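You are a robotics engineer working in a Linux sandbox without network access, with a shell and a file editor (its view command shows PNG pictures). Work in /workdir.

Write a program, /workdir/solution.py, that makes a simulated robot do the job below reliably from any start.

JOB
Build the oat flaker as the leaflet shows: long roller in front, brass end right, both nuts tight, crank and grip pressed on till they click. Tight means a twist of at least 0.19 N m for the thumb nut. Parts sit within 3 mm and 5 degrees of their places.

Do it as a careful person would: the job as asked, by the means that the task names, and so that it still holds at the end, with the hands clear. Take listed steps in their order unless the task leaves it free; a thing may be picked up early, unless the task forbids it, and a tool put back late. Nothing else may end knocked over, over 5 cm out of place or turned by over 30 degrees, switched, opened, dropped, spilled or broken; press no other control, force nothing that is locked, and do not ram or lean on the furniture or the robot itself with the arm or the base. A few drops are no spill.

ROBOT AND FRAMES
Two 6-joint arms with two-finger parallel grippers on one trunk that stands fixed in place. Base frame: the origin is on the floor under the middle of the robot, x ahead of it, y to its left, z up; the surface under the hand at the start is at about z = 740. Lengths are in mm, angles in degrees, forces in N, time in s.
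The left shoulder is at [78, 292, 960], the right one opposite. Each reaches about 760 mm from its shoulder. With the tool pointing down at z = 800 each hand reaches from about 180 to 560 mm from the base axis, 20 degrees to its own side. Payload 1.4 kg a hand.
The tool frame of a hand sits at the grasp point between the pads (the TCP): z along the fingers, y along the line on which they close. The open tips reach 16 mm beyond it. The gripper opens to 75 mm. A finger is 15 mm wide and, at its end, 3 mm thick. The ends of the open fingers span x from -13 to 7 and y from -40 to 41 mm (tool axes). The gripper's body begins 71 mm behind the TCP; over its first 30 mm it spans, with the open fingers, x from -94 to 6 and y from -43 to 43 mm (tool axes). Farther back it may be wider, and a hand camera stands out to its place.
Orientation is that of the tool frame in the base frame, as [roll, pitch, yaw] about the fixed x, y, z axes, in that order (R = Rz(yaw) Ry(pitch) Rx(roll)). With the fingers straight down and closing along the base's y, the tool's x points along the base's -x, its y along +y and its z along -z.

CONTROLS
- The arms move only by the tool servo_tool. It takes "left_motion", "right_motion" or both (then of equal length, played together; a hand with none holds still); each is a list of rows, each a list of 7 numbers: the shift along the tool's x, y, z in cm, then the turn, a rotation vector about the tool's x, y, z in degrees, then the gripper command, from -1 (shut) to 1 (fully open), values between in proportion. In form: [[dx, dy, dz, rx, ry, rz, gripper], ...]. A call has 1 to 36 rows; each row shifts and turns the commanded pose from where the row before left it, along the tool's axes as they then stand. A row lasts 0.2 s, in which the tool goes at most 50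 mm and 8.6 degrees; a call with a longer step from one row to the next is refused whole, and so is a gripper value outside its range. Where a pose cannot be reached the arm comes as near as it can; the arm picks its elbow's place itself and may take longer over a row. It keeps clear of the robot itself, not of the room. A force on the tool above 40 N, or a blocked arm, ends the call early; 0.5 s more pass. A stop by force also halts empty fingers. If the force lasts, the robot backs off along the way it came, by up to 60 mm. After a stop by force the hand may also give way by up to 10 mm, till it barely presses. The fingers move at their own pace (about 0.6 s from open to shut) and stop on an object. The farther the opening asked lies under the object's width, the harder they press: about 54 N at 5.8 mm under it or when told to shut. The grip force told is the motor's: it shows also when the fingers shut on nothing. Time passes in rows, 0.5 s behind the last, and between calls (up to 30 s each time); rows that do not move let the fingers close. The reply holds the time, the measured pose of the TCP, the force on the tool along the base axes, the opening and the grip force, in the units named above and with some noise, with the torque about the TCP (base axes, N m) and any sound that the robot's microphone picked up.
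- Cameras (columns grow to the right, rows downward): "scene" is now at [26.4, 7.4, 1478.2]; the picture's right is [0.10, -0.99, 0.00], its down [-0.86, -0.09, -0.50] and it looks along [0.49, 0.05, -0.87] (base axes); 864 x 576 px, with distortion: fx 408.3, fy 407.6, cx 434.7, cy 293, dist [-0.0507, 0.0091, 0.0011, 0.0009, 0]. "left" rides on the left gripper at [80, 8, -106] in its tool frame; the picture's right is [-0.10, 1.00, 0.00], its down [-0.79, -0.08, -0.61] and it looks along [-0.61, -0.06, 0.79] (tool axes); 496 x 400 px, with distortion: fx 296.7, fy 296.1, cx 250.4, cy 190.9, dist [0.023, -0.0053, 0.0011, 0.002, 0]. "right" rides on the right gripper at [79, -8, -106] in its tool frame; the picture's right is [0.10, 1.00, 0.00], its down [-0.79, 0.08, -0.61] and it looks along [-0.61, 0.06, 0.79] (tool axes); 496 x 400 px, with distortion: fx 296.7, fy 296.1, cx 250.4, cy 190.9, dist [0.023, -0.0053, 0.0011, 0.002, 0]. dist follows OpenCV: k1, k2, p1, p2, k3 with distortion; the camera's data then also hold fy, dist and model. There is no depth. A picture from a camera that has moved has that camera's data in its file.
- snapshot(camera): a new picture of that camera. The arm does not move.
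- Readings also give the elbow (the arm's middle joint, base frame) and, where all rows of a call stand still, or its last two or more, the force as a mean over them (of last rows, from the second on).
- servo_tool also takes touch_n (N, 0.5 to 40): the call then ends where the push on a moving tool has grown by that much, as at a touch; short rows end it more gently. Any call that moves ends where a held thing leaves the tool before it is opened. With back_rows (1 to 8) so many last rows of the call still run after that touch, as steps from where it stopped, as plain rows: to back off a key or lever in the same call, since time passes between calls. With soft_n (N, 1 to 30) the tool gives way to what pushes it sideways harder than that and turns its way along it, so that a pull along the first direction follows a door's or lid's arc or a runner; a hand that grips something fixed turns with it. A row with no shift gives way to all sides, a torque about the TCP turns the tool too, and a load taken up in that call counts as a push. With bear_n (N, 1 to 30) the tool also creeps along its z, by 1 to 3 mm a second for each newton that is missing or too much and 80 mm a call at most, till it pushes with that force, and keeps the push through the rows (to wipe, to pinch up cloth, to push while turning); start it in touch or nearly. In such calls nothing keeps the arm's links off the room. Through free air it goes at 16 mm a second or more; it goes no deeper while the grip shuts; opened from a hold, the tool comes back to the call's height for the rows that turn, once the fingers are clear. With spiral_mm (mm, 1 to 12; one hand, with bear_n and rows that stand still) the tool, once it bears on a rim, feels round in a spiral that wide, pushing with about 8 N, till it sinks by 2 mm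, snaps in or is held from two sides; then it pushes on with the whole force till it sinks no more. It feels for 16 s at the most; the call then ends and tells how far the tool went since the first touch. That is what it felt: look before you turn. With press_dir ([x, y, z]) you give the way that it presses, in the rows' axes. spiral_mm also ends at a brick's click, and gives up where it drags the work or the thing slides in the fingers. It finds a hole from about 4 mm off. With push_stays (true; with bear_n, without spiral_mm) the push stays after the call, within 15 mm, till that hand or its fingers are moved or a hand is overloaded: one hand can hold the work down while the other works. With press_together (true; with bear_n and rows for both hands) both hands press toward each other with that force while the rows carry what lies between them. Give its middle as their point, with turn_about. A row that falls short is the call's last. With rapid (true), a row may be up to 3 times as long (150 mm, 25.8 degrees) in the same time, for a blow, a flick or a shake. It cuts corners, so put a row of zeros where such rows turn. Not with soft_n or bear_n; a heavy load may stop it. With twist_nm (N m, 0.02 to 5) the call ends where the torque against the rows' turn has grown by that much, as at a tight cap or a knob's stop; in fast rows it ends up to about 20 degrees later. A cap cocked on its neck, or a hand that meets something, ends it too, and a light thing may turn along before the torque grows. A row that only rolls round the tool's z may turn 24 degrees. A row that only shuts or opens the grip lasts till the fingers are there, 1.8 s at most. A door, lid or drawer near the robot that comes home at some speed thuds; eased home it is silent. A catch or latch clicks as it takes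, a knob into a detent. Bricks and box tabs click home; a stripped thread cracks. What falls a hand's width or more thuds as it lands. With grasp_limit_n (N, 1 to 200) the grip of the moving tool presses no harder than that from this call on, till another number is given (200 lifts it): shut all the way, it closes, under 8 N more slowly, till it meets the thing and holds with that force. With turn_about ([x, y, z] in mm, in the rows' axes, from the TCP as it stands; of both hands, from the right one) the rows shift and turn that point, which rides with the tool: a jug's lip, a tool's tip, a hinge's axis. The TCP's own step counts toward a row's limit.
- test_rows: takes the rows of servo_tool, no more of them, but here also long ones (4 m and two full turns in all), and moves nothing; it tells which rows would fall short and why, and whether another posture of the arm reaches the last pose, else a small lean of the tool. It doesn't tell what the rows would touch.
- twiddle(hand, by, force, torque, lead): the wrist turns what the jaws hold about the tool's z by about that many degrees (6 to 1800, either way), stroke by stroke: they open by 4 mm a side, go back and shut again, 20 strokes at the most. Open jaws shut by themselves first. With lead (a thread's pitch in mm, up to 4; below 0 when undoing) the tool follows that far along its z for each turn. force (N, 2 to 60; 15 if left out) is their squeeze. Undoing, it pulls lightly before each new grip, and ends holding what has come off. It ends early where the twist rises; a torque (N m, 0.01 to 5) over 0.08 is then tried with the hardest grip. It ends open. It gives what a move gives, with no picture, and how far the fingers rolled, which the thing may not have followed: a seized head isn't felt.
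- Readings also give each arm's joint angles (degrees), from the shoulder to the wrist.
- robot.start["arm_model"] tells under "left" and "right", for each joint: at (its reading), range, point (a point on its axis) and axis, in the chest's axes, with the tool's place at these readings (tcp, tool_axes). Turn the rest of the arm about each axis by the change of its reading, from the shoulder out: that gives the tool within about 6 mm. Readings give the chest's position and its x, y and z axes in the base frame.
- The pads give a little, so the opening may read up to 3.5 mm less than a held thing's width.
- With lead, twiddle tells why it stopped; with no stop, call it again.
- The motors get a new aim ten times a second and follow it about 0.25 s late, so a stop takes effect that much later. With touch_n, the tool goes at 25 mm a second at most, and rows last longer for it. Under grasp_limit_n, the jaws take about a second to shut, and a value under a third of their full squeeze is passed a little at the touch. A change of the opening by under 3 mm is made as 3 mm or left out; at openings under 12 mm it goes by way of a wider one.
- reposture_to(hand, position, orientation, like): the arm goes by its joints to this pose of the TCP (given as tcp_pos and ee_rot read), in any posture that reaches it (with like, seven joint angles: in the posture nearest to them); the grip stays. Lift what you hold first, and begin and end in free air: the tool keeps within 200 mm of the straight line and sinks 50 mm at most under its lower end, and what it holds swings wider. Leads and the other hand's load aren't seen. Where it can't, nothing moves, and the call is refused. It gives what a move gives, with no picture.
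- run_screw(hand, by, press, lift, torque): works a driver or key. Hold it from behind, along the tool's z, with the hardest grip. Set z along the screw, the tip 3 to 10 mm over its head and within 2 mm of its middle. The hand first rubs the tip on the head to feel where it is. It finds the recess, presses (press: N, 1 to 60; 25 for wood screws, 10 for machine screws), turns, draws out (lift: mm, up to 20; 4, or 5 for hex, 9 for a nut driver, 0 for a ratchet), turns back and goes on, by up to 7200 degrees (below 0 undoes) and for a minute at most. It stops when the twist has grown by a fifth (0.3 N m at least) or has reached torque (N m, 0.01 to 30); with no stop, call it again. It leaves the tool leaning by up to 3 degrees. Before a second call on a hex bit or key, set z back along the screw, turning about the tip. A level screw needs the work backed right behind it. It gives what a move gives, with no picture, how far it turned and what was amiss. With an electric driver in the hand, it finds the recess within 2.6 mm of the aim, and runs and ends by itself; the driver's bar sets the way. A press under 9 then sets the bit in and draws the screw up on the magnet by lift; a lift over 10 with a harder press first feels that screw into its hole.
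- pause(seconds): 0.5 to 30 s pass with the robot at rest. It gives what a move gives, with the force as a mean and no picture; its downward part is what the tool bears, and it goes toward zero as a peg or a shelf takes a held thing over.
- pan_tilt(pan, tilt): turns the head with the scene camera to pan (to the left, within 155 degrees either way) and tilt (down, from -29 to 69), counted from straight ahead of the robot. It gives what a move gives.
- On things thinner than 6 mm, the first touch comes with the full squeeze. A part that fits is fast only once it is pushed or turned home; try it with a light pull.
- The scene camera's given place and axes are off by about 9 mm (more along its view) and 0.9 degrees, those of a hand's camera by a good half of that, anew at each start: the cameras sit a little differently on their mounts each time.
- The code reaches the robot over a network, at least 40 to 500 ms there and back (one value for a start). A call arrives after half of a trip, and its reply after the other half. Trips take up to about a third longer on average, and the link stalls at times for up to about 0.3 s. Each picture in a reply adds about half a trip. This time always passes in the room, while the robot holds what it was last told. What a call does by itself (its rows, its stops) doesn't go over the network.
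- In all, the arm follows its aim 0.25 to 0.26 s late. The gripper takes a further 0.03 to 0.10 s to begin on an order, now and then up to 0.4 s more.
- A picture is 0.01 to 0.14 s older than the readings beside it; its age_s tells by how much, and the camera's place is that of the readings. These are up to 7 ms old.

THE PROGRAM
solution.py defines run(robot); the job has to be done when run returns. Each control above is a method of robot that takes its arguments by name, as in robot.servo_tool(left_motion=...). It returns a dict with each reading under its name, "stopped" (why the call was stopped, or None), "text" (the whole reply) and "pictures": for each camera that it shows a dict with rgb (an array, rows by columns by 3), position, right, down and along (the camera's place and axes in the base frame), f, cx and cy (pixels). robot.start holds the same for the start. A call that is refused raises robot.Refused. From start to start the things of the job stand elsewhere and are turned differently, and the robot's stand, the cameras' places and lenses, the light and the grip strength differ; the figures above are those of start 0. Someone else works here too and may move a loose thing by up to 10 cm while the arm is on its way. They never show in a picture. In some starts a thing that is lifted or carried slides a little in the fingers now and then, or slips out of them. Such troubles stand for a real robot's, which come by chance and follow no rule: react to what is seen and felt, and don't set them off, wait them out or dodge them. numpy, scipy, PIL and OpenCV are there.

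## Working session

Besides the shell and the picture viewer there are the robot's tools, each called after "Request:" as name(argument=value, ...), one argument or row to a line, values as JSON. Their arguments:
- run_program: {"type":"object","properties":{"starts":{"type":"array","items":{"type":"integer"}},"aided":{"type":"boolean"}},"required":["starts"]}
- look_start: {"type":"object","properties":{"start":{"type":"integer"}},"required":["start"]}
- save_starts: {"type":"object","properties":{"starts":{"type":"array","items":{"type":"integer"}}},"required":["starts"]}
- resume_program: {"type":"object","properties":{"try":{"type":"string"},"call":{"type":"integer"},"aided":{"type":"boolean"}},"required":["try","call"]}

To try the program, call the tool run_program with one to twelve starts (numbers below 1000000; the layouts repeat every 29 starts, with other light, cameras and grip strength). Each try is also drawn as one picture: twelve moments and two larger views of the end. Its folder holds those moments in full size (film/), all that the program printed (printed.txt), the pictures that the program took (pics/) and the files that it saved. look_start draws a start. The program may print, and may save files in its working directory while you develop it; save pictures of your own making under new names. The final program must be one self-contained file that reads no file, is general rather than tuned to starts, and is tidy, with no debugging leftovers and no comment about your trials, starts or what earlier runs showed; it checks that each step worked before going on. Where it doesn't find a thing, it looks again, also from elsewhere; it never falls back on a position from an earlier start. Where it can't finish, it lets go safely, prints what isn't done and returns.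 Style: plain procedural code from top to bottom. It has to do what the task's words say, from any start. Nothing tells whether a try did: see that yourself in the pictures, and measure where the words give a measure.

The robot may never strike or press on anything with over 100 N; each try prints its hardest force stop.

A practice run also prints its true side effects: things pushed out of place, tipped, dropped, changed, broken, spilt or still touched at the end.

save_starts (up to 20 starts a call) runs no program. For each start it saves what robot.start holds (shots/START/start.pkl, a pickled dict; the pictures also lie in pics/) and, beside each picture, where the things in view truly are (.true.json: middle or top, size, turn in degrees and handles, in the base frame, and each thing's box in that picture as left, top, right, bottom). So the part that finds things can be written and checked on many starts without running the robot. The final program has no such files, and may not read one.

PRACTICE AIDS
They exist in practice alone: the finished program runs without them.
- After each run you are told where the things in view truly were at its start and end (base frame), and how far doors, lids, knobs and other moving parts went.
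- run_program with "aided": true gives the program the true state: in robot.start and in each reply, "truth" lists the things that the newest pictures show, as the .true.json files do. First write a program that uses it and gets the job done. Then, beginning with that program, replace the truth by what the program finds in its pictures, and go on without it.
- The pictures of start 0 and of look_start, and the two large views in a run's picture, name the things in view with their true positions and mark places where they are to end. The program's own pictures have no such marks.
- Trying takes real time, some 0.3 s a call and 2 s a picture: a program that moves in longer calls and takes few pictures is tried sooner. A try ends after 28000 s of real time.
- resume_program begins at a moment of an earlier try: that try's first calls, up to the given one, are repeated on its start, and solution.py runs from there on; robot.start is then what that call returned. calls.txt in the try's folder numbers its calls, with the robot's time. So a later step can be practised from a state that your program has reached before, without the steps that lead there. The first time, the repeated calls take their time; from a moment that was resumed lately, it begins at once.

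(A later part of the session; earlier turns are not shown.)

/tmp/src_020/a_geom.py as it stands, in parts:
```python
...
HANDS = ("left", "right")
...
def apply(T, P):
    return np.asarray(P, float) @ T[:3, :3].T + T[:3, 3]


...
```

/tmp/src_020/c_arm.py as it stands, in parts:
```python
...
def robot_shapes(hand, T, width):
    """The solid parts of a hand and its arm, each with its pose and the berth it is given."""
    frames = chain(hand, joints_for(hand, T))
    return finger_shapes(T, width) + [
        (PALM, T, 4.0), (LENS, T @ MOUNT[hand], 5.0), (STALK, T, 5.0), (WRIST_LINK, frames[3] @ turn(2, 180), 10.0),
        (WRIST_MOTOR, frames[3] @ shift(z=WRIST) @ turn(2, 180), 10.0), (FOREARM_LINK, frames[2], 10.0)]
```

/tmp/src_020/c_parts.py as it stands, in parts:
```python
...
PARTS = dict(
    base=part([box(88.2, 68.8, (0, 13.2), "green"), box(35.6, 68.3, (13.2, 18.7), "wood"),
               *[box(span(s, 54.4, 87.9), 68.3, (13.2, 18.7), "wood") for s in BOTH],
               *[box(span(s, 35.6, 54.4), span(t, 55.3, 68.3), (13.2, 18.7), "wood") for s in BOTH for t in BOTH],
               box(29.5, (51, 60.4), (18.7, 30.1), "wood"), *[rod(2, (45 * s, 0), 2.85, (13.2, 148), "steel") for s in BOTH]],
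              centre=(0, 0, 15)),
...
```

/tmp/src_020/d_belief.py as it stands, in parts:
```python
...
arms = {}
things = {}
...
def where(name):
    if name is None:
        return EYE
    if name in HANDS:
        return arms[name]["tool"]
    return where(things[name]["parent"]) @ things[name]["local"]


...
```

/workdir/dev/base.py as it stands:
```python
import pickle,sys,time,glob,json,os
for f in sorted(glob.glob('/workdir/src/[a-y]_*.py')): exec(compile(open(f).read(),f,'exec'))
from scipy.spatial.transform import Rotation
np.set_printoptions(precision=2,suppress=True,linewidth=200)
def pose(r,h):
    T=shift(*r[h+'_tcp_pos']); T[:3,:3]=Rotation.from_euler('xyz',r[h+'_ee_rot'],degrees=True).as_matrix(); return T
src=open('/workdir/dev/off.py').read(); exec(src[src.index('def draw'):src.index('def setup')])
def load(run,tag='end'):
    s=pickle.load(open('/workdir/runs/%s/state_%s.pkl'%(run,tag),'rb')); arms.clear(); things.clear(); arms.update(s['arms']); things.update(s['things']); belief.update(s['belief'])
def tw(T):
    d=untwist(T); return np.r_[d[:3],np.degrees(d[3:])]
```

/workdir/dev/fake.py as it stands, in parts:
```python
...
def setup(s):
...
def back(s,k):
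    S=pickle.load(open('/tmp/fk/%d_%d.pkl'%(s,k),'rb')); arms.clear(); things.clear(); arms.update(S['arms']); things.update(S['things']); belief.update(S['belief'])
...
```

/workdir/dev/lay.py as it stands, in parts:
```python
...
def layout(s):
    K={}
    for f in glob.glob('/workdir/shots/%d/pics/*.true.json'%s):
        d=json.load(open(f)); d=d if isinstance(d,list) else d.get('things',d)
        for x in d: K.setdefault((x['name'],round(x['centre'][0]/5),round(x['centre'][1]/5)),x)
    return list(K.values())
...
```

```bash
cd /workdir && for s in 6 12 23; do echo "#### $s"; awk '/==== STEP 12/{f=1} /==== STEP 14/{f=0} f' runs/020_start$s/log.txt | grep "====\|CALL\|NUT\|MISHAP\|take\|TRAIL\|(.*,.*) 2 0" | sed 's/  */ /g; s/\[ /[/g; s/{.hand.*} |//' | cut -c1-250 | head -40; done; echo; grep -c "held thing left" runs/020_start*/log.txt; grep -h "MISHAP.*held thing left" -B12 runs/020_start*/log.txt | grep "fetch ->\|MISHAP.*held\|take" | cut -c1-120
```

```text
#### 6
 491 1289 ==== STEP 12 nut
 491 1289 take nut 1 [left g2 open30 cost2.5 way[-0. -0. 45.]] [0. 0. 25.]
 514 1349 lead <nut 1> (3.7,3.7,3.7,3.7) 2 0 -> {..} off [1.2 -0.1 4. ] rot [-0. -0.4 -0.2] F [-2. 2. 1.] 
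 515 1373 CALL twiddle  fingers rolled: 3.0 strokes: 3 stopped: the arm has no room for the strokes
 516 1373 NUT [1. -0.4 4.6 -0.1 -0.6 149.8] tool [-5.9 -2.8 4.3 0.8 -0.4 32. ] 23.9
 517 1376 CALL servo_tool {} | left hand out of reach, approached as far as the arm can: row 2 (row 2: joint 6 at its end (1 is at the shoulder); short by 7.0 mm and 1.0 degrees) left joints allow a turn about the tool's z of: [0.0, -240.0]
 517 1376 MISHAP a pose was out of reach
 520 1384 ==== STEP 12 nut
 520 1384 take nut 1 [left g122 open40 cost0.6 way[-0. 0. 45.]] [0. 0. 25.]
 521 1391 CALL servo_tool {} | left joints allow a turn about the tool's z of: [30.0, -210.0] heard: thud, thud, thud
 526 1402 MISHAP the fingers missed the nut 1
 530 1413 ==== STEP 12 nut
 530 1413 take nut 1 [left g122 open40 cost0.6 way[-0. 0. 45.]] [0. 0. 25.]
 537 1434 MISHAP the fingers missed the nut 1
 537 1434 ==== SKIPPED 12
 541 1444 ==== STEP 13 nut
 541 1444 take nut 1 [left g122 open40 cost0.6 way[-0. 0. 45.]] [0. 0. 25.]
 547 1462 MISHAP the fingers missed the nut 1
 551 1472 ==== STEP 13 nut
 551 1472 take nut 1 [left g122 open40 cost0.6 way[-0. 0. 45.]] [0. 0. 25.]
 557 1490 MISHAP the fingers missed the nut 1
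 561 1500 ==== STEP 13 nut
 561 1500 take nut 1 [left g122 open40 cost0.6 way[-0. 0. 45.]] [0. 0. 25.]
 567 1518 MISHAP the fingers missed the nut 1
 567 1518 ==== SKIPPED 13
#### 12
 516 1280 ==== STEP 12 nut
 516 1280 take nut 2 [left g122 open40 cost0.2 way[0. -0. 45.]] [0. 0. 25.]
 539 1336 lead <nut 2> (10.5,10.5,10.5,10.5) 2 0 -> {..} off [0.2 -1. 7.6] rot [-0.4 -0. -0. ] F [-2. 1. -1.] 
 540 1361 CALL twiddle  fingers rolled: 3.0 strokes: 3 stopped: the arm has no room for the strokes
 541 1361 NUT [0.4 -0.9 5.7 -0.2 0.4 -45. ] tool [-4. -0.4 1.5 0.8 -0.2 15.1] 23.9
 542 1363 CALL servo_tool {} | left hand out of reach, approached as far as the arm can: row 1 (row 1: joint 6 at its end (1 is at the shoulder); short by 7.0 mm and 0.0 degrees) left joints allow a turn about the tool's z of: [0.0, -240.0]
 542 1363 MISHAP a pose was out of reach
 545 1372 ==== STEP 12 nut
 545 1372 take nut 2 [left g122 open40 cost0.8 way[0. -0. 45.]] [0. 0. 25.]
 546 1378 CALL servo_tool {} | left joints allow a turn about the tool's z of: [10.0, -230.0] heard: thud, thud, thud
 551 1389 MISHAP the fingers missed the nut 2
 555 1400 ==== STEP 12 nut
 555 1400 take nut 2 [left g122 open40 cost0.8 way[0. -0. 45.]] [0. 0. 25.]
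 562 1420 MISHAP the fingers missed the nut 2
 562 1420 ==== SKIPPED 12
 566 1431 ==== STEP 13 nut
 566 1431 take nut 2 [left g121 open40 cost1.0 way[0. -0. 45.]] [0. 0. 25.]
 572 1446 MISHAP the fingers missed the nut 2
 576 1454 ==== STEP 13 nut
 576 1454 take nut 2 [left g121 open40 cost1.4 way[0. -0. 45.]] [0. 0. 25.]
 583 1474 MISHAP the fingers missed the nut 2
 587 1485 ==== STEP 13 nut
 587 1485 take nut 2 [left g121 open40 cost1.4 way[0. -0. 45.]] [0. 0. 25.]
 594 1506 MISHAP the fingers missed the nut 2
 594 1506 ==== SKIPPED 13
#### 23

runs/020_start0/log.txt:6
runs/020_start1/log.txt:0
runs/020_start12/log.txt:2
runs/020_start20/log.txt:3
runs/020_start22/log.txt:4
runs/020_start23/log.txt:0
runs/020_start6/log.txt:0
runs/020_start9/log.txt:0
 456  1054  take deck [right g353 open52 cost0.6 way[-22.  -0.  39.]] [ 0.  0. 25.]
 467  1075 MISHAP stopped in row 1 (right hand): the held thing left the tool; the commanded pose is now the measured on
 536  1251 MISHAP stopped in row 3 (left hand): the held thing left the tool; the commanded pose is now the measured one
 724  1628  take nut 1 [left g2 open40 cost1.1 way[ 1. -1. 45.]] [ 0.  0. 25.]
 732  1646 MISHAP stopped in row 3 (left hand): the held thing left the tool; the commanded pose is now the measured one
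 433  1082 MISHAP stopped in row 7 (left hand): the held thing left the tool; the commanded pose is now the measured one
 509  1204 MISHAP stopped in row 5 (left hand): the held thing left the tool; the commanded pose is now the measured one
  34    97  take nut 2 [left g2 open40 cost0.3 way[-0.  0. 45.]] [ 0.  0. 25.]
  44   121 MISHAP stopped in row 5 (left hand): the held thing left the tool; the commanded pose is now the measured one
 336   796 MISHAP stopped in row 9 (left hand): the held thing left the tool; the commanded pose is now the measured one
```

```bash
cd /workdir && ls runs/020_start20 | head -30; for s in 6 20; do echo "#### $s"; awk '/==== STEP 14/{f=1} /==== STEP 15/{f=0} f' runs/020_start$s/log.txt | grep -v "confirm\|common_grasp\|stopover\|check_place\|hunt\|refresh\|recover\|travel\|look_at\|search" | sed 's/  */ /g; s/\[ /[/g' | cut -c1-200 | head -48; done
```

```text
calls.pkl
calls.txt
film
film.png
log.txt
looks.pkl
pics
printed.txt
solution.py
state_00.pkl
state_01.pkl
state_02.pkl
state_03.pkl
state_04.pkl
state_05.pkl
state_06.pkl
state_07.pkl
state_08.pkl
state_09.pkl
state_10.pkl
state_11.pkl
state_12.pkl
state_13.pkl
state_end.pkl
#### 6
 571 1528 ==== STEP 14 crank
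 571 1528 clear {..} [413. 86. 741.] crank
 571 1528 move_aside box
 571 1528 take box [right g350 open20 cost0.2 way[-22. 2. 39.]] [0. 0. 25.]
 571 1528 reach_for box [right g350 open20 cost0.2 way[-22. 2. 39.]]
 573 1534 track box True m0.72/q0.72/L1471/s0 m0.72/q0.72/L1471/s0 moved [0.5 0.2 0.1 0. -0.1 -0. ]
 576 1542 track box True m0.69/q0.71/L1664/s5 m0.70/q0.70/L1664/s0 moved [1. 0.9 0. 0. 0. -0.1]
 578 1549 set_opening right 0 -> 
 581 1552 track box True m0.63/q0.63/L1787/s1 m0.63/q0.63/L1785/s0 moved [0. 0.3 0.4 0. -0.1 -0.1]
 581 1552 set_down box [right g350 open20 cost0.7 way[-11. -19. 39.]]
 583 1556 track box True m0.64/q0.64/L1788/s0 m0.64/q0.64/L1787/s0 moved [-0. -0.1 0.1 0. -0. -0. ]
 585 1562 let_go box [right g350 open20 cost0.7 way[-11. -19. 39.]] None
 586 1564 set_opening right 19.9 -> 
 588 1567 track box True m0.69/q0.69/L1512/s2 m0.69/q0.69/L1512/s1 moved [2.5 -1.3 0.3 -0. -0.2 0.1]
 588 1567 move_aside grip
 588 1567 take grip [left g145 open37 cost0.2 way[-8. 9. 43.]] [0. 0. 25.]
 588 1567 reach_for grip [left g145 open37 cost0.2 way[-8. 9. 43.]]
 591 1581 track grip True m0.67/q0.75/L248/s4 m0.68/q0.77/L249/s1 moved [0.2 -1.4 0.5 -0.3 0.1 0.1]
 593 1586 track grip True m0.57/q0.66/L312/s2 m0.57/q0.67/L312/s2 moved [0.5 0.1 0.2 -0.3 0. 0. ]
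 595 1592 set_opening left 0 -> 
 597 1594 track grip True m0.60/q0.79/L178/s3 m0.62/q0.79/L178/s0 moved [-0.5 0. 1.2 -0. 1.2 -0.1]
 597 1594 set_down grip [left g145 open37 cost0.5 way[-12. 0. 43.]]
 599 1603 track grip True m0.78/q0.79/L177/s0 m0.78/q0.79/L178/s0 moved [-0. -0. 0.1 -0. 0.2 0. ]
 602 1613 let_go grip [left g145 open37 cost0.5 way[-12. 0. 43.]] None
 603 1615 set_opening left 37.2 -> 
 605 1618 track grip True m0.74/q0.75/L257/s1 m0.74/q0.75/L257/s1 moved [0.2 -0.6 0.2 -0.7 0.3 -0. ]
 605 1618 slip_on crank long [86. 0. 0.] 12
 605 1618 fetch (crank) [395. -0. 840.] [0. -34. -0.]
 605 1618 take crank [right g507 open26 cost2.1 way[5. -8. 44.]] [0. 0. 25.]
 605 1618 reach_for crank [right g507 open26 cost2.1 way[5. -8. 44.]]
 608 1628 track crank True m0.67/q0.68/L494/s1 m0.68/q0.68/L493/s1 moved [-0.1 0.3 -0.5 -0.1 -0.3 -0. ]
 611 1636 track crank True m0.74/q0.75/L524/s3 m0.76/q0.76/L524/s2 moved [-0.6 0.3 0.4 0.1 -0.2 -0. ]
 613 1642 set_opening right 0 -> 
 615 1644 track crank True m0.72/q0.72/L397/s2 m0.75/q0.75/L410/s1 moved [-0.2 0.6 -0. 0.2 -0.1 -0.2]
 615 1644 fetch -> (crank,[right g507 open26 cost0.4 way[-12. -0. 43.]]) 
 615 1644 LIKE [0. 0. 0. 90. 0. 0.] tool [-0. 2.6 -9.7]
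 617 1649 track crank True m0.74/q0.74/L394/s1 m0.75/q0.75/L407/s2 moved [0. 0.2 0. 0.2 -0. 0.2]
 617 1649 track base True m0.62/q0.63/L702/s4 m0.60/q0.62/L714/s7 moved [1.3 -0.2 -1.1 0.1 -0.1 0.2]
 617 1649 inspect <crank> -> True off [36.4 -1.5 2.1] rot [0.1 0.2 0.4] F [1. -1. -1.] 
 618 1654 enter <crank> 12
 620 1657 track crank True m0.71/q0.71/L394/s0 m0.70/q0.70/L407/s1 moved [0. -0.1 -0.2 -0. 0. 0.1]
 620 1657 track deck True m0.53/q0.67/L701/s7 m0.55/q0.67/L702/s3 moved [1. 0.8 -0.2 -0.1 0. -0.3]
 620 1657 inspect <crank> -> True off [13.7 -0.6 0.2] rot [-0. 0.2 0.1] F [-2. -2. -1.] 
 621 1661 lead <crank> 15..7 0 0 -> {..} off [9.8 -0.5 0.4] rot [-0.2 -0.1 0.2] F [1. -0. -0.] 
 622 1666 lead <crank> 10*20 3.5 0.4 -> {..} off [-0.1 -0.7 0.6] rot [0.3 1.7 0.1] F [0. 0. 0.] 
 622 1666 enter -> off [-0.1 -0.7 0.6] rot [0.3 1.7 0.1] F [0. 0. 0.] 
 623 1669 lead <crank> -0..0 2 0.5 -> {..} off [-1.6 -1.1 0.8] rot [0. 0.1 0.2] F [7. 3. 1.] 
 624 1673 lead <crank> -2..0 4 0.5 -> {..} off [-2.5 -1.5 1. ] rot [-0.1 0.3 -0. ] F [3. -2. 1.] 
#### 20
 601 1414 ==== STEP 14 crank
 601 1414 clear {..} [414. 57. 742.] crank
 601 1414 move_aside box
 601 1414 take box [left g1550 open20 cost0.4 way[0. 23. 39.]] [0. 0. 25.]
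 601 1414 reach_for box [left g1550 open20 cost0.4 way[0. 23. 39.]]
 603 1424 track box True m0.78/q0.79/L1455/s3 m0.79/q0.79/L1455/s2 moved [-0.4 -0.2 -0.2 0.1 0.2 0. ]
 606 1431 track box True m0.69/q0.70/L1548/s4 m0.70/q0.70/L1541/s0 moved [0.1 -1.2 -0. -0. -0. 0.1]
 609 1440 set_opening left 0 -> 
 612 1442 track box True m0.54/q0.80/L1343/s4 m0.55/q0.80/L1341/s1 moved [-1. 0.2 -0.2 -0. -0.2 0.1]
 612 1442 set_down box [left g1550 open20 cost0.6 way[-22. 0. 39.]]
 615 1452 track box True m0.44/q0.49/L1370/s18 m0.74/q0.75/L1373/s3 moved [-0. -0.3 -3.7 -0.4 0.2 0.5]
 617 1458 let_go box [left g1550 open20 cost0.6 way[-22. 0. 39.]] None
 618 1459 set_opening left 19.9 -> 
 620 1462 track box True m0.77/q0.78/L1491/s0 m0.77/q0.77/L1491/s0 moved [1. 0.4 0.1 -0.1 0.1 -0.5]
 620 1462 move_aside nut 2
 620 1462 take nut 2 [right g237 open40 cost0.2 way[-11. -3. 43.]] [0. 0. 25.]
 620 1462 reach_for nut 2 [right g237 open40 cost0.2 way[-11. -3. 43.]]
 623 1470 track nut 2 True m0.73/q0.73/L199/s1 m0.73/q0.74/L199/s1 moved [-0. 0.1 -0.4 -0. 0.1 -0.2]
 626 1477 track nut 2 True m0.66/q0.75/L217/s2 m0.69/q0.78/L216/s1 moved [0.4 -0.7 -0.2 -0. 0.1 -0.3]
 629 1485 set_opening right 0 -> 
 632 1488 track nut 2 True m0.59/q0.69/L199/s2 m0.68/q0.78/L184/s1 moved [0.6 0.1 -0.3 0.1 0.4 0. ]
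 632 1488 set_down nut 2 [right g237 open40 cost0.5 way[-11. -3. 43.]]
 634 1490 track nut 2 True m0.51/q0.75/L199/s1 m0.56/q0.81/L185/s0 moved [0.3 0.1 -0.3 0.1 0.2 0. ]
 637 1499 let_go nut 2 [right g237 open40 cost0.5 way[-11. -3. 43.]] None
 638 1501 set_opening right 40.5 -> 
 640 1502 track nut 2 True m0.56/q0.68/L203/s1 m0.57/q0.69/L203/s1 moved [-0.9 -0.6 -0.2 -0. 0.1 -0.1]
 640 1502 slip_on crank long [86. 0. 0.] 12
 640 1502 fetch (crank) [395. -29. 841.] [-0. -34. -0.]
 640 1502 take crank [right g267 open26 cost0.4 way[-8. -6. 44.]] [0. 0. 25.]
 640 1502 reach_for crank [right g267 open26 cost0.4 way[-8. -6. 44.]]
 642 1506 track crank True m0.73/q0.73/L422/s2 m0.74/q0.74/L417/s1 moved [-0.3 0.4 -0.3 0. 0.1 0. ]
 644 1510 track crank True m0.73/q0.74/L432/s3 m0.74/q0.74/L432/s0 moved [-0.8 0.1 -0.1 0. 0.1 0. ]
 646 1515 set_opening right 0 -> 
 648 1517 track crank True m0.71/q0.71/L300/s1 m0.72/q0.72/L301/s0 moved [-0.2 0.5 -0.4 -0.2 -0.3 -0.1]
 648 1517 fetch -> (crank,[right g267 open26 cost0.3 way[-12. -0. 43.]]) 
 648 1517 LIKE [0. 0. 0. 90. 0. 0.] tool [-0.1 2.6 -9.7]
 650 1521 track crank True m0.79/q0.79/L300/s1 m0.79/q0.79/L300/s0 moved [0.1 0.1 0.2 -0.1 0.1 0.1]
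 650 1521 track base True m0.52/q0.54/L662/s8 m0.54/q0.56/L667/s6 moved [-1. -2.3 -0.4 -0.2 0.2 0.6]
 650 1521 inspect <crank> -> True off [35.5 0.7 3.6] rot [-0.1 -0.4 -0.2] F [-2. -1. -0.] 
 651 1525 enter <crank> 12
 653 1528 track crank True m0.76/q0.76/L300/s0 m0.76/q0.76/L298/s0 moved [0.1 0.1 0.1 -0. 0.1 0. ]
 653 1528 track deck True m0.79/q0.81/L778/s6 m0.81/q0.82/L778/s3 moved [0.1 -0.1 0.3 0.2 0. -0.3]
 653 1528 inspect <crank> -> True off [17.2 -0.6 -0.3] rot [0. 0.1 0.4] F [0. 0. -0.] 
 654 1531 lead <crank> 15..7 0 0 -> {..} off [10.5 -0.8 1.6] rot [0.1 -0.3 0.1] F [-1. -2. -1.] 
 655 1536 lead <crank> 10*20 3.5 0.4 -> {..} off [-0.1 -0.6 1.1] rot [0.4 1.8 0.3] F [-4. -4. -1.] 
 655 1536 enter -> off [-0.1 -0.6 1.1] rot [0.4 1.8 0.3] F [-4. -4. -1.] 
 656 1540 lead <crank> -0..0 2 0.5 -> {..} off [-1.6 -0.7 0.5] rot [0. 0.3 0.1] F [-3. -2. 1.] 
 657 1543 lead <crank> -2..0 4 0.5 -> {..} off [-2.3 -1.1 1.3] rot [0. 0.3 0.1] F [-2. -5. -1.] 
```

```bash
cd /workdir && for s in 6 20; do echo "#### $s"; awk '/==== STEP 14/{f=1} /==== STEP 17/{f=0} f' runs/020_start$s/log.txt | grep -v "confirm\|common_grasp\|stopover\|check_place\|hunt\|refresh\|recover\|travel\|look_at\|search\|set_opening\|reach_for\|track .*True" | sed 's/  */ /g; s/\[ /[/g' | cut -c1-170 | awk '/-2..0 4 0.5/{g=1} g' | head -34; done; python3 - <<'E'
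import pickle
f=open('/workdir/runs/020_start20/calls.pkl','rb')
try:
  while 1:
    c=pickle.load(f)
    if c[1]=='twiddle': print(c[3]['text']); break
except EOFError: pass
E
```

```text
#### 6
 624 1673 lead <crank> -2..0 4 0.5 -> {..} off [-2.5 -1.5 1. ] rot [-0.1 0.3 -0. ] F [3. -2. 1.] 
 625 1677 lead <crank> -3..0 6 0.5 -> {..} off [-3.3 -1.5 1.3] rot [0.2 0.4 0.2] F [4. -3. -0.] 
 627 1678 inspect <crank> -> True off [1. 0.1 -0. ] rot [0.3 -0.2 0.1] F [4. 2. 1.] 
 627 1678 let_go crank [right g507 open26 cost0.4 way[-12. -0. 43.]] long
 629 1684 slip_on -> <crank> (2s)
 629 1684 find_swing 
 631 1687 SWING 0.7279291725172105 [85.7 -18.2 99.5 0.8 0.7 -0.4]
 631 1687 press_home <crank> (15.4,0,0)
 631 1687 PRESS POSE [-9.5 2.6 -1.6] [16.5 47.3 119. -58.8 -57.1 72.6] [6. -0.6 -1.5 -2.3 -1.9 1.1]
 637 1708 HEIGHT 1.4394387928667953 F0 [-0.7 -0.6 -0.3]
 639 1711 PRESS 3 [1.2 -0.2 0.8] [-0.2 0.2 -0. ] [3.4 -0.8 0.6] 0
 640 1713 PRESS 6 [0.6 -0.6 1. ] [-0.3 0.3 -0.1] [5.8 -0.1 -0.2] 0
 641 1714 PRESS 9 [-0.1 -1.2 1.2] [-0.3 0.4 -0.1] [9.2 -1.1 0.3] 0
 642 1716 PRESS 12 [-0.6 -1.6 1.3] [-0.3 0.5 -0.2] [10.8 0.2 -0.4] 0
 643 1718 PRESS 15 [-1.1 -2.4 1.5] [-0.5 0.6 -0.1] [14.9 -1.2 1.8] 0
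 644 1720 PRESS 18 [-2.7 -2.9 1.7] [-0.6 0.6 -0.2] [18.3 -0.4 0.9] 0
 645 1721 PRESS 21 [-3.2 -3.3 2.1] [-0.6 0.7 -0.3] [20.7 -1.9 -0.3] 0
 646 1723 PRESS 24 [-9.5 -10.8 3.2] [-1. 2.7 -0.4] [18.9 1. -3.4] 0
 647 1725 PRESS 27 [-28.3 -25.2 3.5] [-1.1 6. -0.7] [16.5 -3.7 0.3] 0
 648 1727 PRESS 30 [-55.9 -41.2 3.7] [-1.3 9.5 -0.5] [12.2 -4. -1.3] 0
 649 1728 RELAXED [-54. -42. 1.6]
 651 1733 track base False m0.02/q0.10/L882/s0 m0.01/q0.13/L695/s7 moved [0. 0. -0. 0. 0. -0.]
 651 1733 track crank False m0.07/q0.30/L597/s3 m0.05/q0.21/L461/s6 moved [0. 0. 0. 0. -0. -0.]
 651 1733 AFTER [86. -18.5 100.2 1.3 0.4 1. ] long [-1.5 -18. 100.1 -0. 0.3 0.1]
 651 1733 find_swing 
 653 1741 track base False m0.01/q0.07/L654/s2 m-0.01/q0.07/L678/s8 moved [0. 0. 0. -0. -0. -0.]
 653 1741 MISHAP the crank is not on its shaft
 655 1748 ==== STEP 14 crank
 655 1748 clear {..} [412. 83. 741.] crank
 655 1748 move_aside lid
 655 1748 take lid [right g951 open38 cost0.3 way[-19. 13. 39.]] [0. 0. 25.]
 665 1770 set_down lid [right g951 open38 cost0.5 way[-22. -6. 39.]]
 669 1780 let_go lid [right g951 open38 cost0.5 way[-22. -6. 39.]] None
 672 1784 slip_on crank long [86. 0. 0.] 12
#### 20
 657 1543 lead <crank> -2..0 4 0.5 -> {..} off [-2.3 -1.1 1.3] rot [0. 0.3 0.1] F [-2. -5. -1.] 
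 658 1547 lead <crank> -2..0 6 0.5 -> {..} off [-3.3 -0.7 1.4] rot [-0.2 0.3 0.1] F [-4. -9. -2.] 
 660 1548 inspect <crank> -> True off [-0.2 -0.4 1.1] rot [-0.1 -0. 0.1] F [6. 3. -1.] 
 660 1548 let_go crank [right g267 open26 cost0.3 way[-12. -0. 43.]] long
 662 1552 slip_on -> <crank> (2s)
 662 1552 find_swing 
 664 1556 SWING 0.7007868733144407 [86.4 -18.2 100.8 1.5 1. -0.1]
 664 1556 press_home <crank> (15.4,0,0)
 664 1556 PRESS POSE [-9.4 -0.1 -3.4] [11.2 43.7 106.4 1.6 -67.4 90.2] [6. -0.4 -1.1 -2.5 -1.7 1.1]
 669 1573 HEIGHT 0.45174642784394337 F0 [1.4 -0.3 -2.6]
 671 1576 PRESS 3 [-0.3 0.1 1.1] [-0. 0.2 -0.2] [3.1 -0.7 0.4] 0
 672 1577 PRESS 6 [-0.9 -0.6 1.1] [0. 0.3 -0.2] [4.5 -0.7 -0.4] 0
 673 1579 PRESS 9 [-1.7 -0. 1.8] [-0.1 0.3 -0.1] [8.2 -1. 0.7] 0
 674 1580 PRESS 12 [-2.6 -0.5 2.1] [0.1 0.5 -0.3] [11.8 0.7 0.3] 0
 675 1582 PRESS 15 [-3.7 -1.9 2.1] [0.4 0.6 -0.3] [12.3 -1.3 -0.3] 0
 676 1583 PRESS 18 [-4.5 -0.8 3. ] [0. 0.6 -0.2] [18.4 0.5 0.1] 0
 677 1585 PRESS 21 [-5.1 -0.9 3.4] [-0.1 0.7 -0. ] [19.3 -0.2 -1. ] 0
 678 1586 PRESS 24 [-20.2 -13. 8.3] [1.8 3.5 -1.6] [13.3 -3.2 1.3] 0
 679 1588 PRESS 27 [-39.5 -22.9 10.4] [3.2 5.4 -1.4] [15. -3.2 -0.1] 0
 680 1589 RELAXED [-37.5 -22.9 9.8]
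 682 1593 track base False m0.15/q0.27/L1102/s1 m0.17/q0.31/L1014/s2 moved [0. -0. 0. -0. -0. -0.]
 682 1593 track crank False m0.06/q0.20/L462/s1 m0.10/q0.38/L416/s5 moved [-0. 0. 0. -0. 0. 0.]
 682 1593 AFTER [85.9 -18.1 100.4 1.4 1.4 0.5] long [-0.6 -18.3 100.1 0. 0.3 0.4]
 682 1593 find_swing 
 684 1601 track base False m0.05/q0.12/L721/s0 m0.03/q0.17/L707/s9 moved [0. 0. 0. 0. -0. 0.]
 684 1601 MISHAP the crank is not on its shaft
 686 1607 ==== STEP 14 crank
 686 1607 clear {..} [413. 56. 741.] crank
 686 1607 slip_on crank long [86. 0. 0.] 12
 686 1607 fetch (crank) [394. -29. 841.] [0. -34. -0.]
 686 1607 take crank [right g827 open38 cost0.7 way[16. -32. 27.]] [0. 0. 25.]
 688 1613 track base False m0.05/q0.17/L937/s2 m0.05/q0.25/L899/s13 moved [-0. 0. 0. 0. -0. 0.]
 690 1617 track base False m0.06/q0.17/L1018/s1 m0.05/q0.21/L876/s9 moved [0. 0. 0. 0. 0. -0.]
 692 1623 MISHAP the fingers missed the crank
time_s: 1285.0
left_tcp_pos: [403.9, 80.7, 899.9]
left_ee_rot: [-176.4, 1.7, 24.2]
left_ft_force: [1.1, 0.0, -0.3]
left_torque: [-0.02, 0.06, -0.03]
left_grip_width: 24.1
left_gripper_force: 14.6
left_joint angles: [38.1, 30.5, 0.0, 83.8, 69.6, 90.2, -117.7]
left_elbow: [181.1, 204.9, 1187.1]
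right_tcp_pos: [217.0, -524.0, 1013.2]
right_ee_rot: [-179.4, 1.2, 137.5]
right_ft_force: [0.1, 0.1, -0.1]
right_torque: [0.0, 0.01, 0.0]
right_grip_width: 52.8
right_gripper_force: 0.0
right_joint angles: [-53.1, 9.0, 0.0, 87.2, 82.6, 90.3, -10.5]
right_elbow: [97.2, -349.0, 1220.9]
chest position: [-0.1, 0.1, 960.0]
chest axes: [[1.0, 0.0, 0.0], [0.0, 1.0, 0.0], [0.0, 0.0, 1.0]]
head pan, tilt: [4.9, 60.1]
fingers rolled: 203.0
strokes: 5
stopped: the arm has no room for the strokes
```

```bash
cd /workdir && cat dev/ov.py | head -40; grep -n "find_swing\|SWING" runs/020_start20/log.txt | head; python3 dev/ov.py 020_start20 3 420 659:crank:110:raw 662:crank:110:raw 664:crank:130:raw 664:crank:130 536:"nut 1":50:raw 536:"nut 1":50 2>&1 | tail -3
```

```text
# ov.py RUN cols size call[:focus[:pad]] ... -> /tmp/m.png  (overlay of the belief after each look)
exec(open('/workdir/dev/base.py').read())
def records(f):
    out=[]
    with open(f,'rb') as h:
        while True:
            try: out.append(pickle.load(h))
            except Exception: return out
def picture_of(run,rec):
    fs=sorted((x for x in glob.glob('/workdir/runs/%s/pics/*.png'%run) if not os.path.basename(x).startswith('000')),key=lambda x:int(os.path.basename(x).split('_')[0]))
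    calls=[int(l.split()[0]) for l in open('/workdir/runs/%s/calls.txt'%run) if 'snapshot' in l]
    f=fs[rec["snap"]-1]
    assert rec['rides'] in f,f
    return new_view(dict(rec['lens'],rgb=cv2.imread(f)[:,:,::-1].copy()))
if __name__=='__main__':
    run=sys.argv[1]; R={r['call']:r for r in records('/workdir/runs/%s/looks.pkl'%run)}; ims=[]
    for a in sys.argv[4:]:
        a=a.split(':'); r=R[min(R,key=lambda c:abs(c-int(a[0])))]; v=picture_of(run,r); h=r['rides']
        cov=[(s,inv(r['mount'])@U) for s,U in own_shades(h,r['width'][h])] if h!='scene' else []
        items=[(PARTS[k],T) for n,(k,T,p) in r['things'].items()] if 'raw' not in a else []
        im=draw(v,items,3,cov,pad=None)
        if len(a)>1 and a[1] not in('','raw'):
            k,T,_=r['things'][a[1].replace('_',' ')]; c=pixels(v,apply(T,PARTS[k]['mid']))*3; half=int(a[2])*3 if len(a)>2 else 300
            if h!='scene': c=np.array(im.shape[1::-1])-c
            im=cv2.copyMakeBorder(im,1500,1500,1500,1500,cv2.BORDER_CONSTANT)[int(c[1])+1500-half:int(c[1])+1500+half,int(c[0])+1500-half:int(c[0])+1500+half].copy()
        cv2.putText(im,str(r['call']),(5,im.shape[0]//14),0,im.shape[0]/450,(255,0,255),2); ims.append(im)
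    sheet(ims,int(sys.argv[2]),int(sys.argv[3]))
1097: 662  1552 find_swing 
1103: 664  1556  SWING 0.7007868733144407 [ 86.4 -18.2 100.8   1.5   1.   -0.1]
1128: 682  1593 find_swing 
```

```bash
cd /workdir && grep -h "heard" runs/020_start*/log.txt | sed 's/.*heard/heard/' | cut -c1-60 | sort | uniq -c; ls runs/004_start10/pics | head -40; cat runs/020_start20/printed.txt | tail -20
```

```text
      1 heard: thud
      1 heard: thud stops so far: 5, the hardest at 46 N
      1 heard: thud, thud stops so far: 3, the hardest at 47 N
      3 heard: thud, thud, thud
      1 heard: thud, thud, thud stops so far: 5, the hardest at 46 N
000_left.json
000_left.png
000_right.json
000_right.png
000_scene.json
000_scene.png
003_left.json
003_left.png
006_left.json
006_left.png
008_left.json
008_left.png
010_left.json
010_left.png
013_left.json
013_left.png
015_left.json
015_left.png
021_right.json
021_right.png
024_right.json
024_right.png
026_right.json
026_right.png
028_right.json
028_right.png
skipped 14
grip: stopped in row 4 (left hand): the force on the tool passed its limit at 47 N (the readings are from after the stop); the commanded pose is now the measured one
grip: stopped in row 4 (left hand): the force on the tool passed its limit at 43 N (the readings are from after the stop); the commanded pose is now the measured one
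skipped 15
hopper: the hopper does not sit in its place
hopper: the fingers missed the hopper
skipped 16
lid: the lid does not sit in its place
lid: the lid was not where it had been seen
(kind), where(host) @ seat, where(host)[:3, :3] @ out * (gates[0] + 22), fine=True, **wishes)
                 ~~~~~^^^^^^^^^^^^^^^^^^^^^^^^^^^^^^^^^^^^^^^^^^^^^^^^^^^^^^^^^^^^^^^^^^^^^^^^^^^^^^^^^^^^^^^^^^^^^^^^^^^^^^^^^^
  File "solution.py", line 2329, in g
    try: out = f(*a, **kw)
               ~^^^^^^^^^^
  File "solution.py", line 1750, in fetch
    finals = varied_holds(stance(names[0], pose, out, **wishes))
                                 ~~~~~^^^
IndexError: list index out of range

last step done 12 calls 921 real 3262 cpu 147 sim 2115
```

View /tmp/m.png

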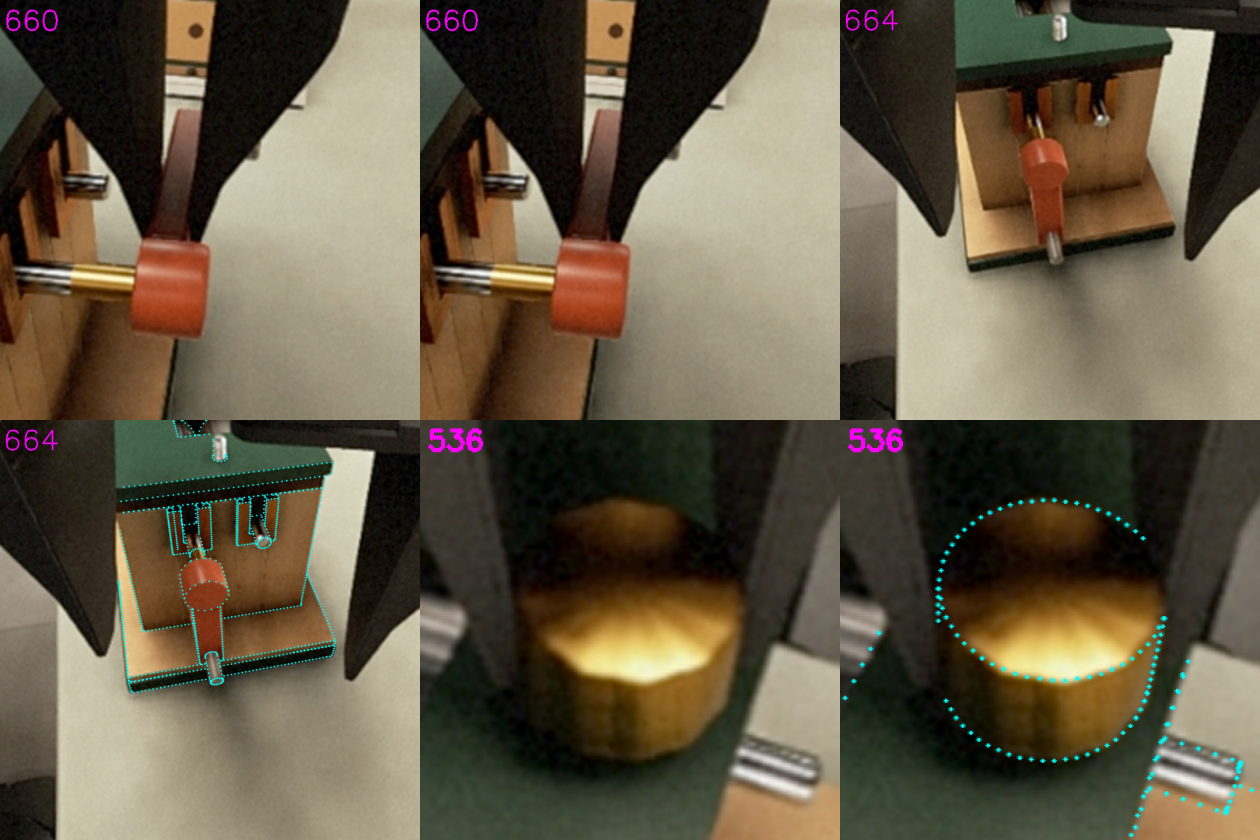

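```bash
cd /workdir
cat dev/fake.py dev/fake2.py dev/all.sh dev/base.py
```

```text
# offline dry run of the planning: kinematic robot, no pictures.  fake.py layouts...
exec(open('/workdir/dev/base.py').read())
import traceback
sys.path.insert(0,'/workdir/dev'); from lay import layout
KIND={'flaker base':'base','flaker cheek':'cheek','bearing keeper':'keeper','bronze bearing':'bearing','short roller':'short','long roller':'long','flaker deck':'deck','flaker hopper':'hopper','flaker hopper lid':'lid','flake box':'box','thumb nut':'nut'}
OUT=[]
def setup(s):
    arms.clear(); things.clear(); belief.update(cov=np.zeros((0,0)),white={},phantoms=[],reserved=[],clicks=0)
    f='/workdir/dev/states/%d.pkl'%s
    for h in HANDS:
        arms[h]=dict(error=ARM_USUAL.copy(),block=new_block(ARM_SPREAD),reading=PARKED[h],aim=PARKED[h],opening=75.,width=75.,holds=None,span=0.,busy=False,exit=None,trail=np.zeros(6),force=np.zeros(3)); note_reading(h,PARKED[h])
    add_thing('scene',None)
    for kind,count in STOCK.items():
        for k in range(count): add_thing(kind if count==1 else '%s %d'%(kind,k+1),kind)
    def place(kind,T):
        n=[n for n in missing() if things[n]['kind']==kind]
        if n: lay(n[0],T,.5,.5); things[n[0]]['found']=True
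    if os.path.exists(f):
        for n,t in pickle.load(open(f,'rb'))['things'].items():
            if t['found']: place(t['kind'],t['local'])
    else:
        for x in layout(s):
            k=KIND.get(x['name'])
            if k:
                T=turn(2,x['yaw']+(90 if k in('long','short') else 0))@PARTS[k]['rests'][0]; c=apply(T,PARTS[k]['mid']); place(k,shift(x['centre'][0]-c[0],x['centre'][1]-c[1],TABLE)@T)
        m=(middle_of('short')+apply(where('long'),(0,0,0)))/2; place('rack',shift(m[0],m[1],TABLE)@turn(2,heading(where('short')[:3,0])))
        b=where('base')[:3,3]; place('leaflet',shift(b[0]+180,b[1],TABLE)@turn(2,-90))
        rng=np.random.default_rng(s)
        for n in missing():
            k=things[n]['kind']
            if k:
                for _ in range(999):
                    T=shift(rng.uniform(260,480),rng.uniform(-350,100),TABLE)@turn(2,rng.uniform(0,360))@PARTS[k]['rests'][rng.integers(PARTS[k]['usual']) if k=='grip' else 0]
                    if all(clearance(PARTS[k],T,o,U,30)>=30 for o,U in known_shapes(n)): place(k,T); break
    belief['bench']=ConvexHull([P[:2] for shape,T in known_shapes(None) for P in apply(T,shape['points']) if P[2]<TABLE+15]).equations
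def play(robot,paths,**kw):
    for h,p in paths.items():
        T=p[-1].copy(); u,_,v=np.linalg.svd(T[:3,:3]); T[:3,:3]=u@v; arms[h]['aim']=T; note_reading(h,T); arms[h]['width']=max(arms[h]['opening'],arms[h]['span'],5.7)
    return dict(text='',stopped=None)
look=lambda *a:None
track_loose=track_held=inspect=lambda *a:True
confirm=check_place=lambda *a:None
def refresh(robot):
    for h in HANDS: park(robot,h)
def check_seated(robot,fit,seat,*a): put(fit['name'],fit['host'],seat,spread(.3,.3)); things[fit['name']]['placed']=True
settle=lambda robot,hand,goal,*a,**k: glide(robot,hand,goal)
def insert(robot,fit,gates,*a):
    travel(robot,fit['hand'],tool_over(fit,gates[0]+22)); glide(robot,fit['hand'],tool_over(fit,0)); T=where(fit['hand'])
    OUT.append('%s%d'%(fit['hand'][0],np.degrees(np.arccos(min(1,-T[2,2])))))
_take,_aside,_slide,_so=take,move_aside,plan_slide,set_opening
W={}
def take(robot,name,hold,out):
    W[hold['hand']]=grasps_of(PARTS[things[name]['kind']])['width'][hold['g']]; _take(robot,name,hold,out); W.clear()
def set_opening(robot,hand,o):
    _so(robot,hand,o)
    if o==0 and hand in W: arms[hand]['width']=W[hand]
def move_aside(robot,name,finals=()): OUT.append(('~' if not finals else '*')+name[:4]); _aside(robot,name,finals)
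def plan_slide(path):
    g,c=_slide(path); OUT.append('slide%d/%d(%s)'%(c,len(path),','.join(str(x['height']) for x in g))); return g,c
if os.path.exists('/workdir/dev/fake2.py'): exec(open('/workdir/dev/fake2.py').read())
def keep(f): pickle.dump(dict(arms=arms,things=things,belief=belief),open(f,'wb'))
def back(s,k):
    S=pickle.load(open('/tmp/fk/%d_%d.pkl'%(s,k),'rb')); arms.clear(); things.clear(); arms.update(S['arms']); things.update(S['things']); belief.update(S['belief'])
os.makedirs('/tmp/fk',exist_ok=True)
if __name__=='__main__':
  for s in map(int,sys.argv[1:]):
    setup(s); OUT.clear(); t0=time.time(); worst=0; first=int(os.environ.get('F',0))
    if first:
        if not os.path.exists('/tmp/fk/%d_%d.pkl'%(s,first)): continue
        back(s,first)
    for k,(label,step,*d) in list(enumerate(STEPS))[first:int(os.environ.get('N',99))]:
        t1=time.time(); keep('/tmp/fk/%d_%d.pkl'%(s,k))
        try: refresh(None); step(None,*d); worst=max(worst,time.time()-t1)
        except Mishap as e: OUT.append('\n   FAIL %d %s: %s'%(k,label,e)); keep('/tmp/fk/%d_99.pkl'%s); break
    print(s,'%.0fs/%.0f'%(time.time()-t0,worst),' '.join(OUT),flush=True)
log=lambda *a:None
track=lambda *a:True
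find_bore=lambda robot:None
def find_swing(robot):
    look_at(robot, "right", apply(where("base"), (105, -5, 75)), 240, 35); put('crank','long',shift(86),spread(.3,.3))
def _note(fit): T=where(fit['hand']); OUT.append('%s%d'%(fit['hand'][0],np.degrees(np.arccos(min(1,-T[2,2])))))
def enter(robot,fit,gate): glide(robot,fit['hand'],tool_over(fit,gate-3)); _note(fit)
line_up=lambda robot,fit,h: _note(fit)
def lead(robot,fit,heights,*a): glide(robot,fit['hand'],tool_over(fit,heights[-1]))
def twiddle(robot,hand,**k):
    n=[n for n,t in things.items() if t['kind']=='nut' and t['parent']=='base' and not t['placed']][0]; things[n]['local'][2,3]=137.9; arms[hand]['opening']=32; return dict(text='twist')
cd /workdir; export OMP_NUM_THREADS=1 OPENBLAS_NUM_THREADS=1
python3 dev/fake.py $(seq 0 2 28) > /tmp/a.txt 2>&1 & python3 dev/fake.py $(seq 1 2 28) > /tmp/b.txt 2>&1; wait; cat /tmp/a.txt /tmp/b.txt
import pickle,sys,time,glob,json,os
for f in sorted(glob.glob('/workdir/src/[a-y]_*.py')): exec(compile(open(f).read(),f,'exec'))
from scipy.spatial.transform import Rotation
np.set_printoptions(precision=2,suppress=True,linewidth=200)
def pose(r,h):
    T=shift(*r[h+'_tcp_pos']); T[:3,:3]=Rotation.from_euler('xyz',r[h+'_ee_rot'],degrees=True).as_matrix(); return T
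src=open('/workdir/dev/off.py').read(); exec(src[src.index('def draw'):src.index('def setup')])
def load(run,tag='end'):
    s=pickle.load(open('/workdir/runs/%s/state_%s.pkl'%(run,tag),'rb')); arms.clear(); things.clear(); arms.update(s['arms']); things.update(s['things']); belief.update(s['belief'])
def tw(T):
    d=untwist(T); return np.r_[d[:3],np.degrees(d[3:])]
```

```bash
cd /workdir && for s in 20 22 23; do cp runs/020_start$s/state_00.pkl dev/states/$s.pkl; done; cat > dev/top.py <<'E'
# top.py cols layout[:k] ... -> /tmp/m.png  top views (k = dry-run step state)
src=open('/workdir/dev/fake.py').read(); exec(src[:src.index("if __name__")])
def topview(title,sc=0.36,hands=False):
    im=np.full((int(640*sc),int(1250*sc),3),235,np.uint8)
    px=lambda P:np.c_[(660-P[:,1])*sc,(790-P[:,0])*sc].round().astype(np.int32)
    for s in (1,-1):
        for r in (490,610): cv2.circle(im,tuple(map(int,px(np.array([[60,300*s]]))[0])),int(r*sc),(200,200,255),1)
    col=dict(base=(60,150,60),cheek=(80,150,210),bearing=(0,0,200),keeper=(20,50,100),deck=(0,90,0),hopper=(160,160,110),lid=(100,170,230),box=(60,120,180),nut=(0,200,230),crank=(200,0,200),grip=(90,0,90),rack=(120,120,120),leaflet=(200,120,60),long=(60,60,60),short=(60,60,60))
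    for n,t in sorted(things.items(),key=lambda x:where(x[0])[2,3]):
        if t['found']:
            for so in PARTS[t['kind']]['solids']: cv2.polylines(im,[cv2.convexHull(px(apply(where(n),so['points'])))],True,col[t['kind']],1)
    if hands:
        for h in HANDS:
            for sh,T,_ in robot_shapes(h,where(h),arms[h]['width']): cv2.polylines(im,[cv2.convexHull(px(apply(T,sh['points'])))],True,(255,0,0),1)
    cv2.putText(im,title,(3,16),0,.55,(0,0,0),1); im[-1]=0; im[:,-1]=0; return im
if __name__=='__main__':
    ims=[]; cols=int(sys.argv[1]); sc=1.1/cols
    for a in sys.argv[2:]:
        v=list(map(int,a.split(':')))
        setup(v[0]) if len(v)==1 else back(*v)
        ims.append(topview(a,sc,len(v)>1))
    ims+=[ims[0]*0]*(-len(ims)%cols)
    cv2.imwrite('/tmp/m.png',np.vstack([np.hstack(ims[i:i+cols]) for i in range(0,len(ims),cols)]))
E
export OMP_NUM_THREADS=1 OPENBLAS_NUM_THREADS=1; python3 dev/top.py 3 2 3 17 26 5 7 8 13 4 9 10 15 18 19 21
```

```text
(no output)
```

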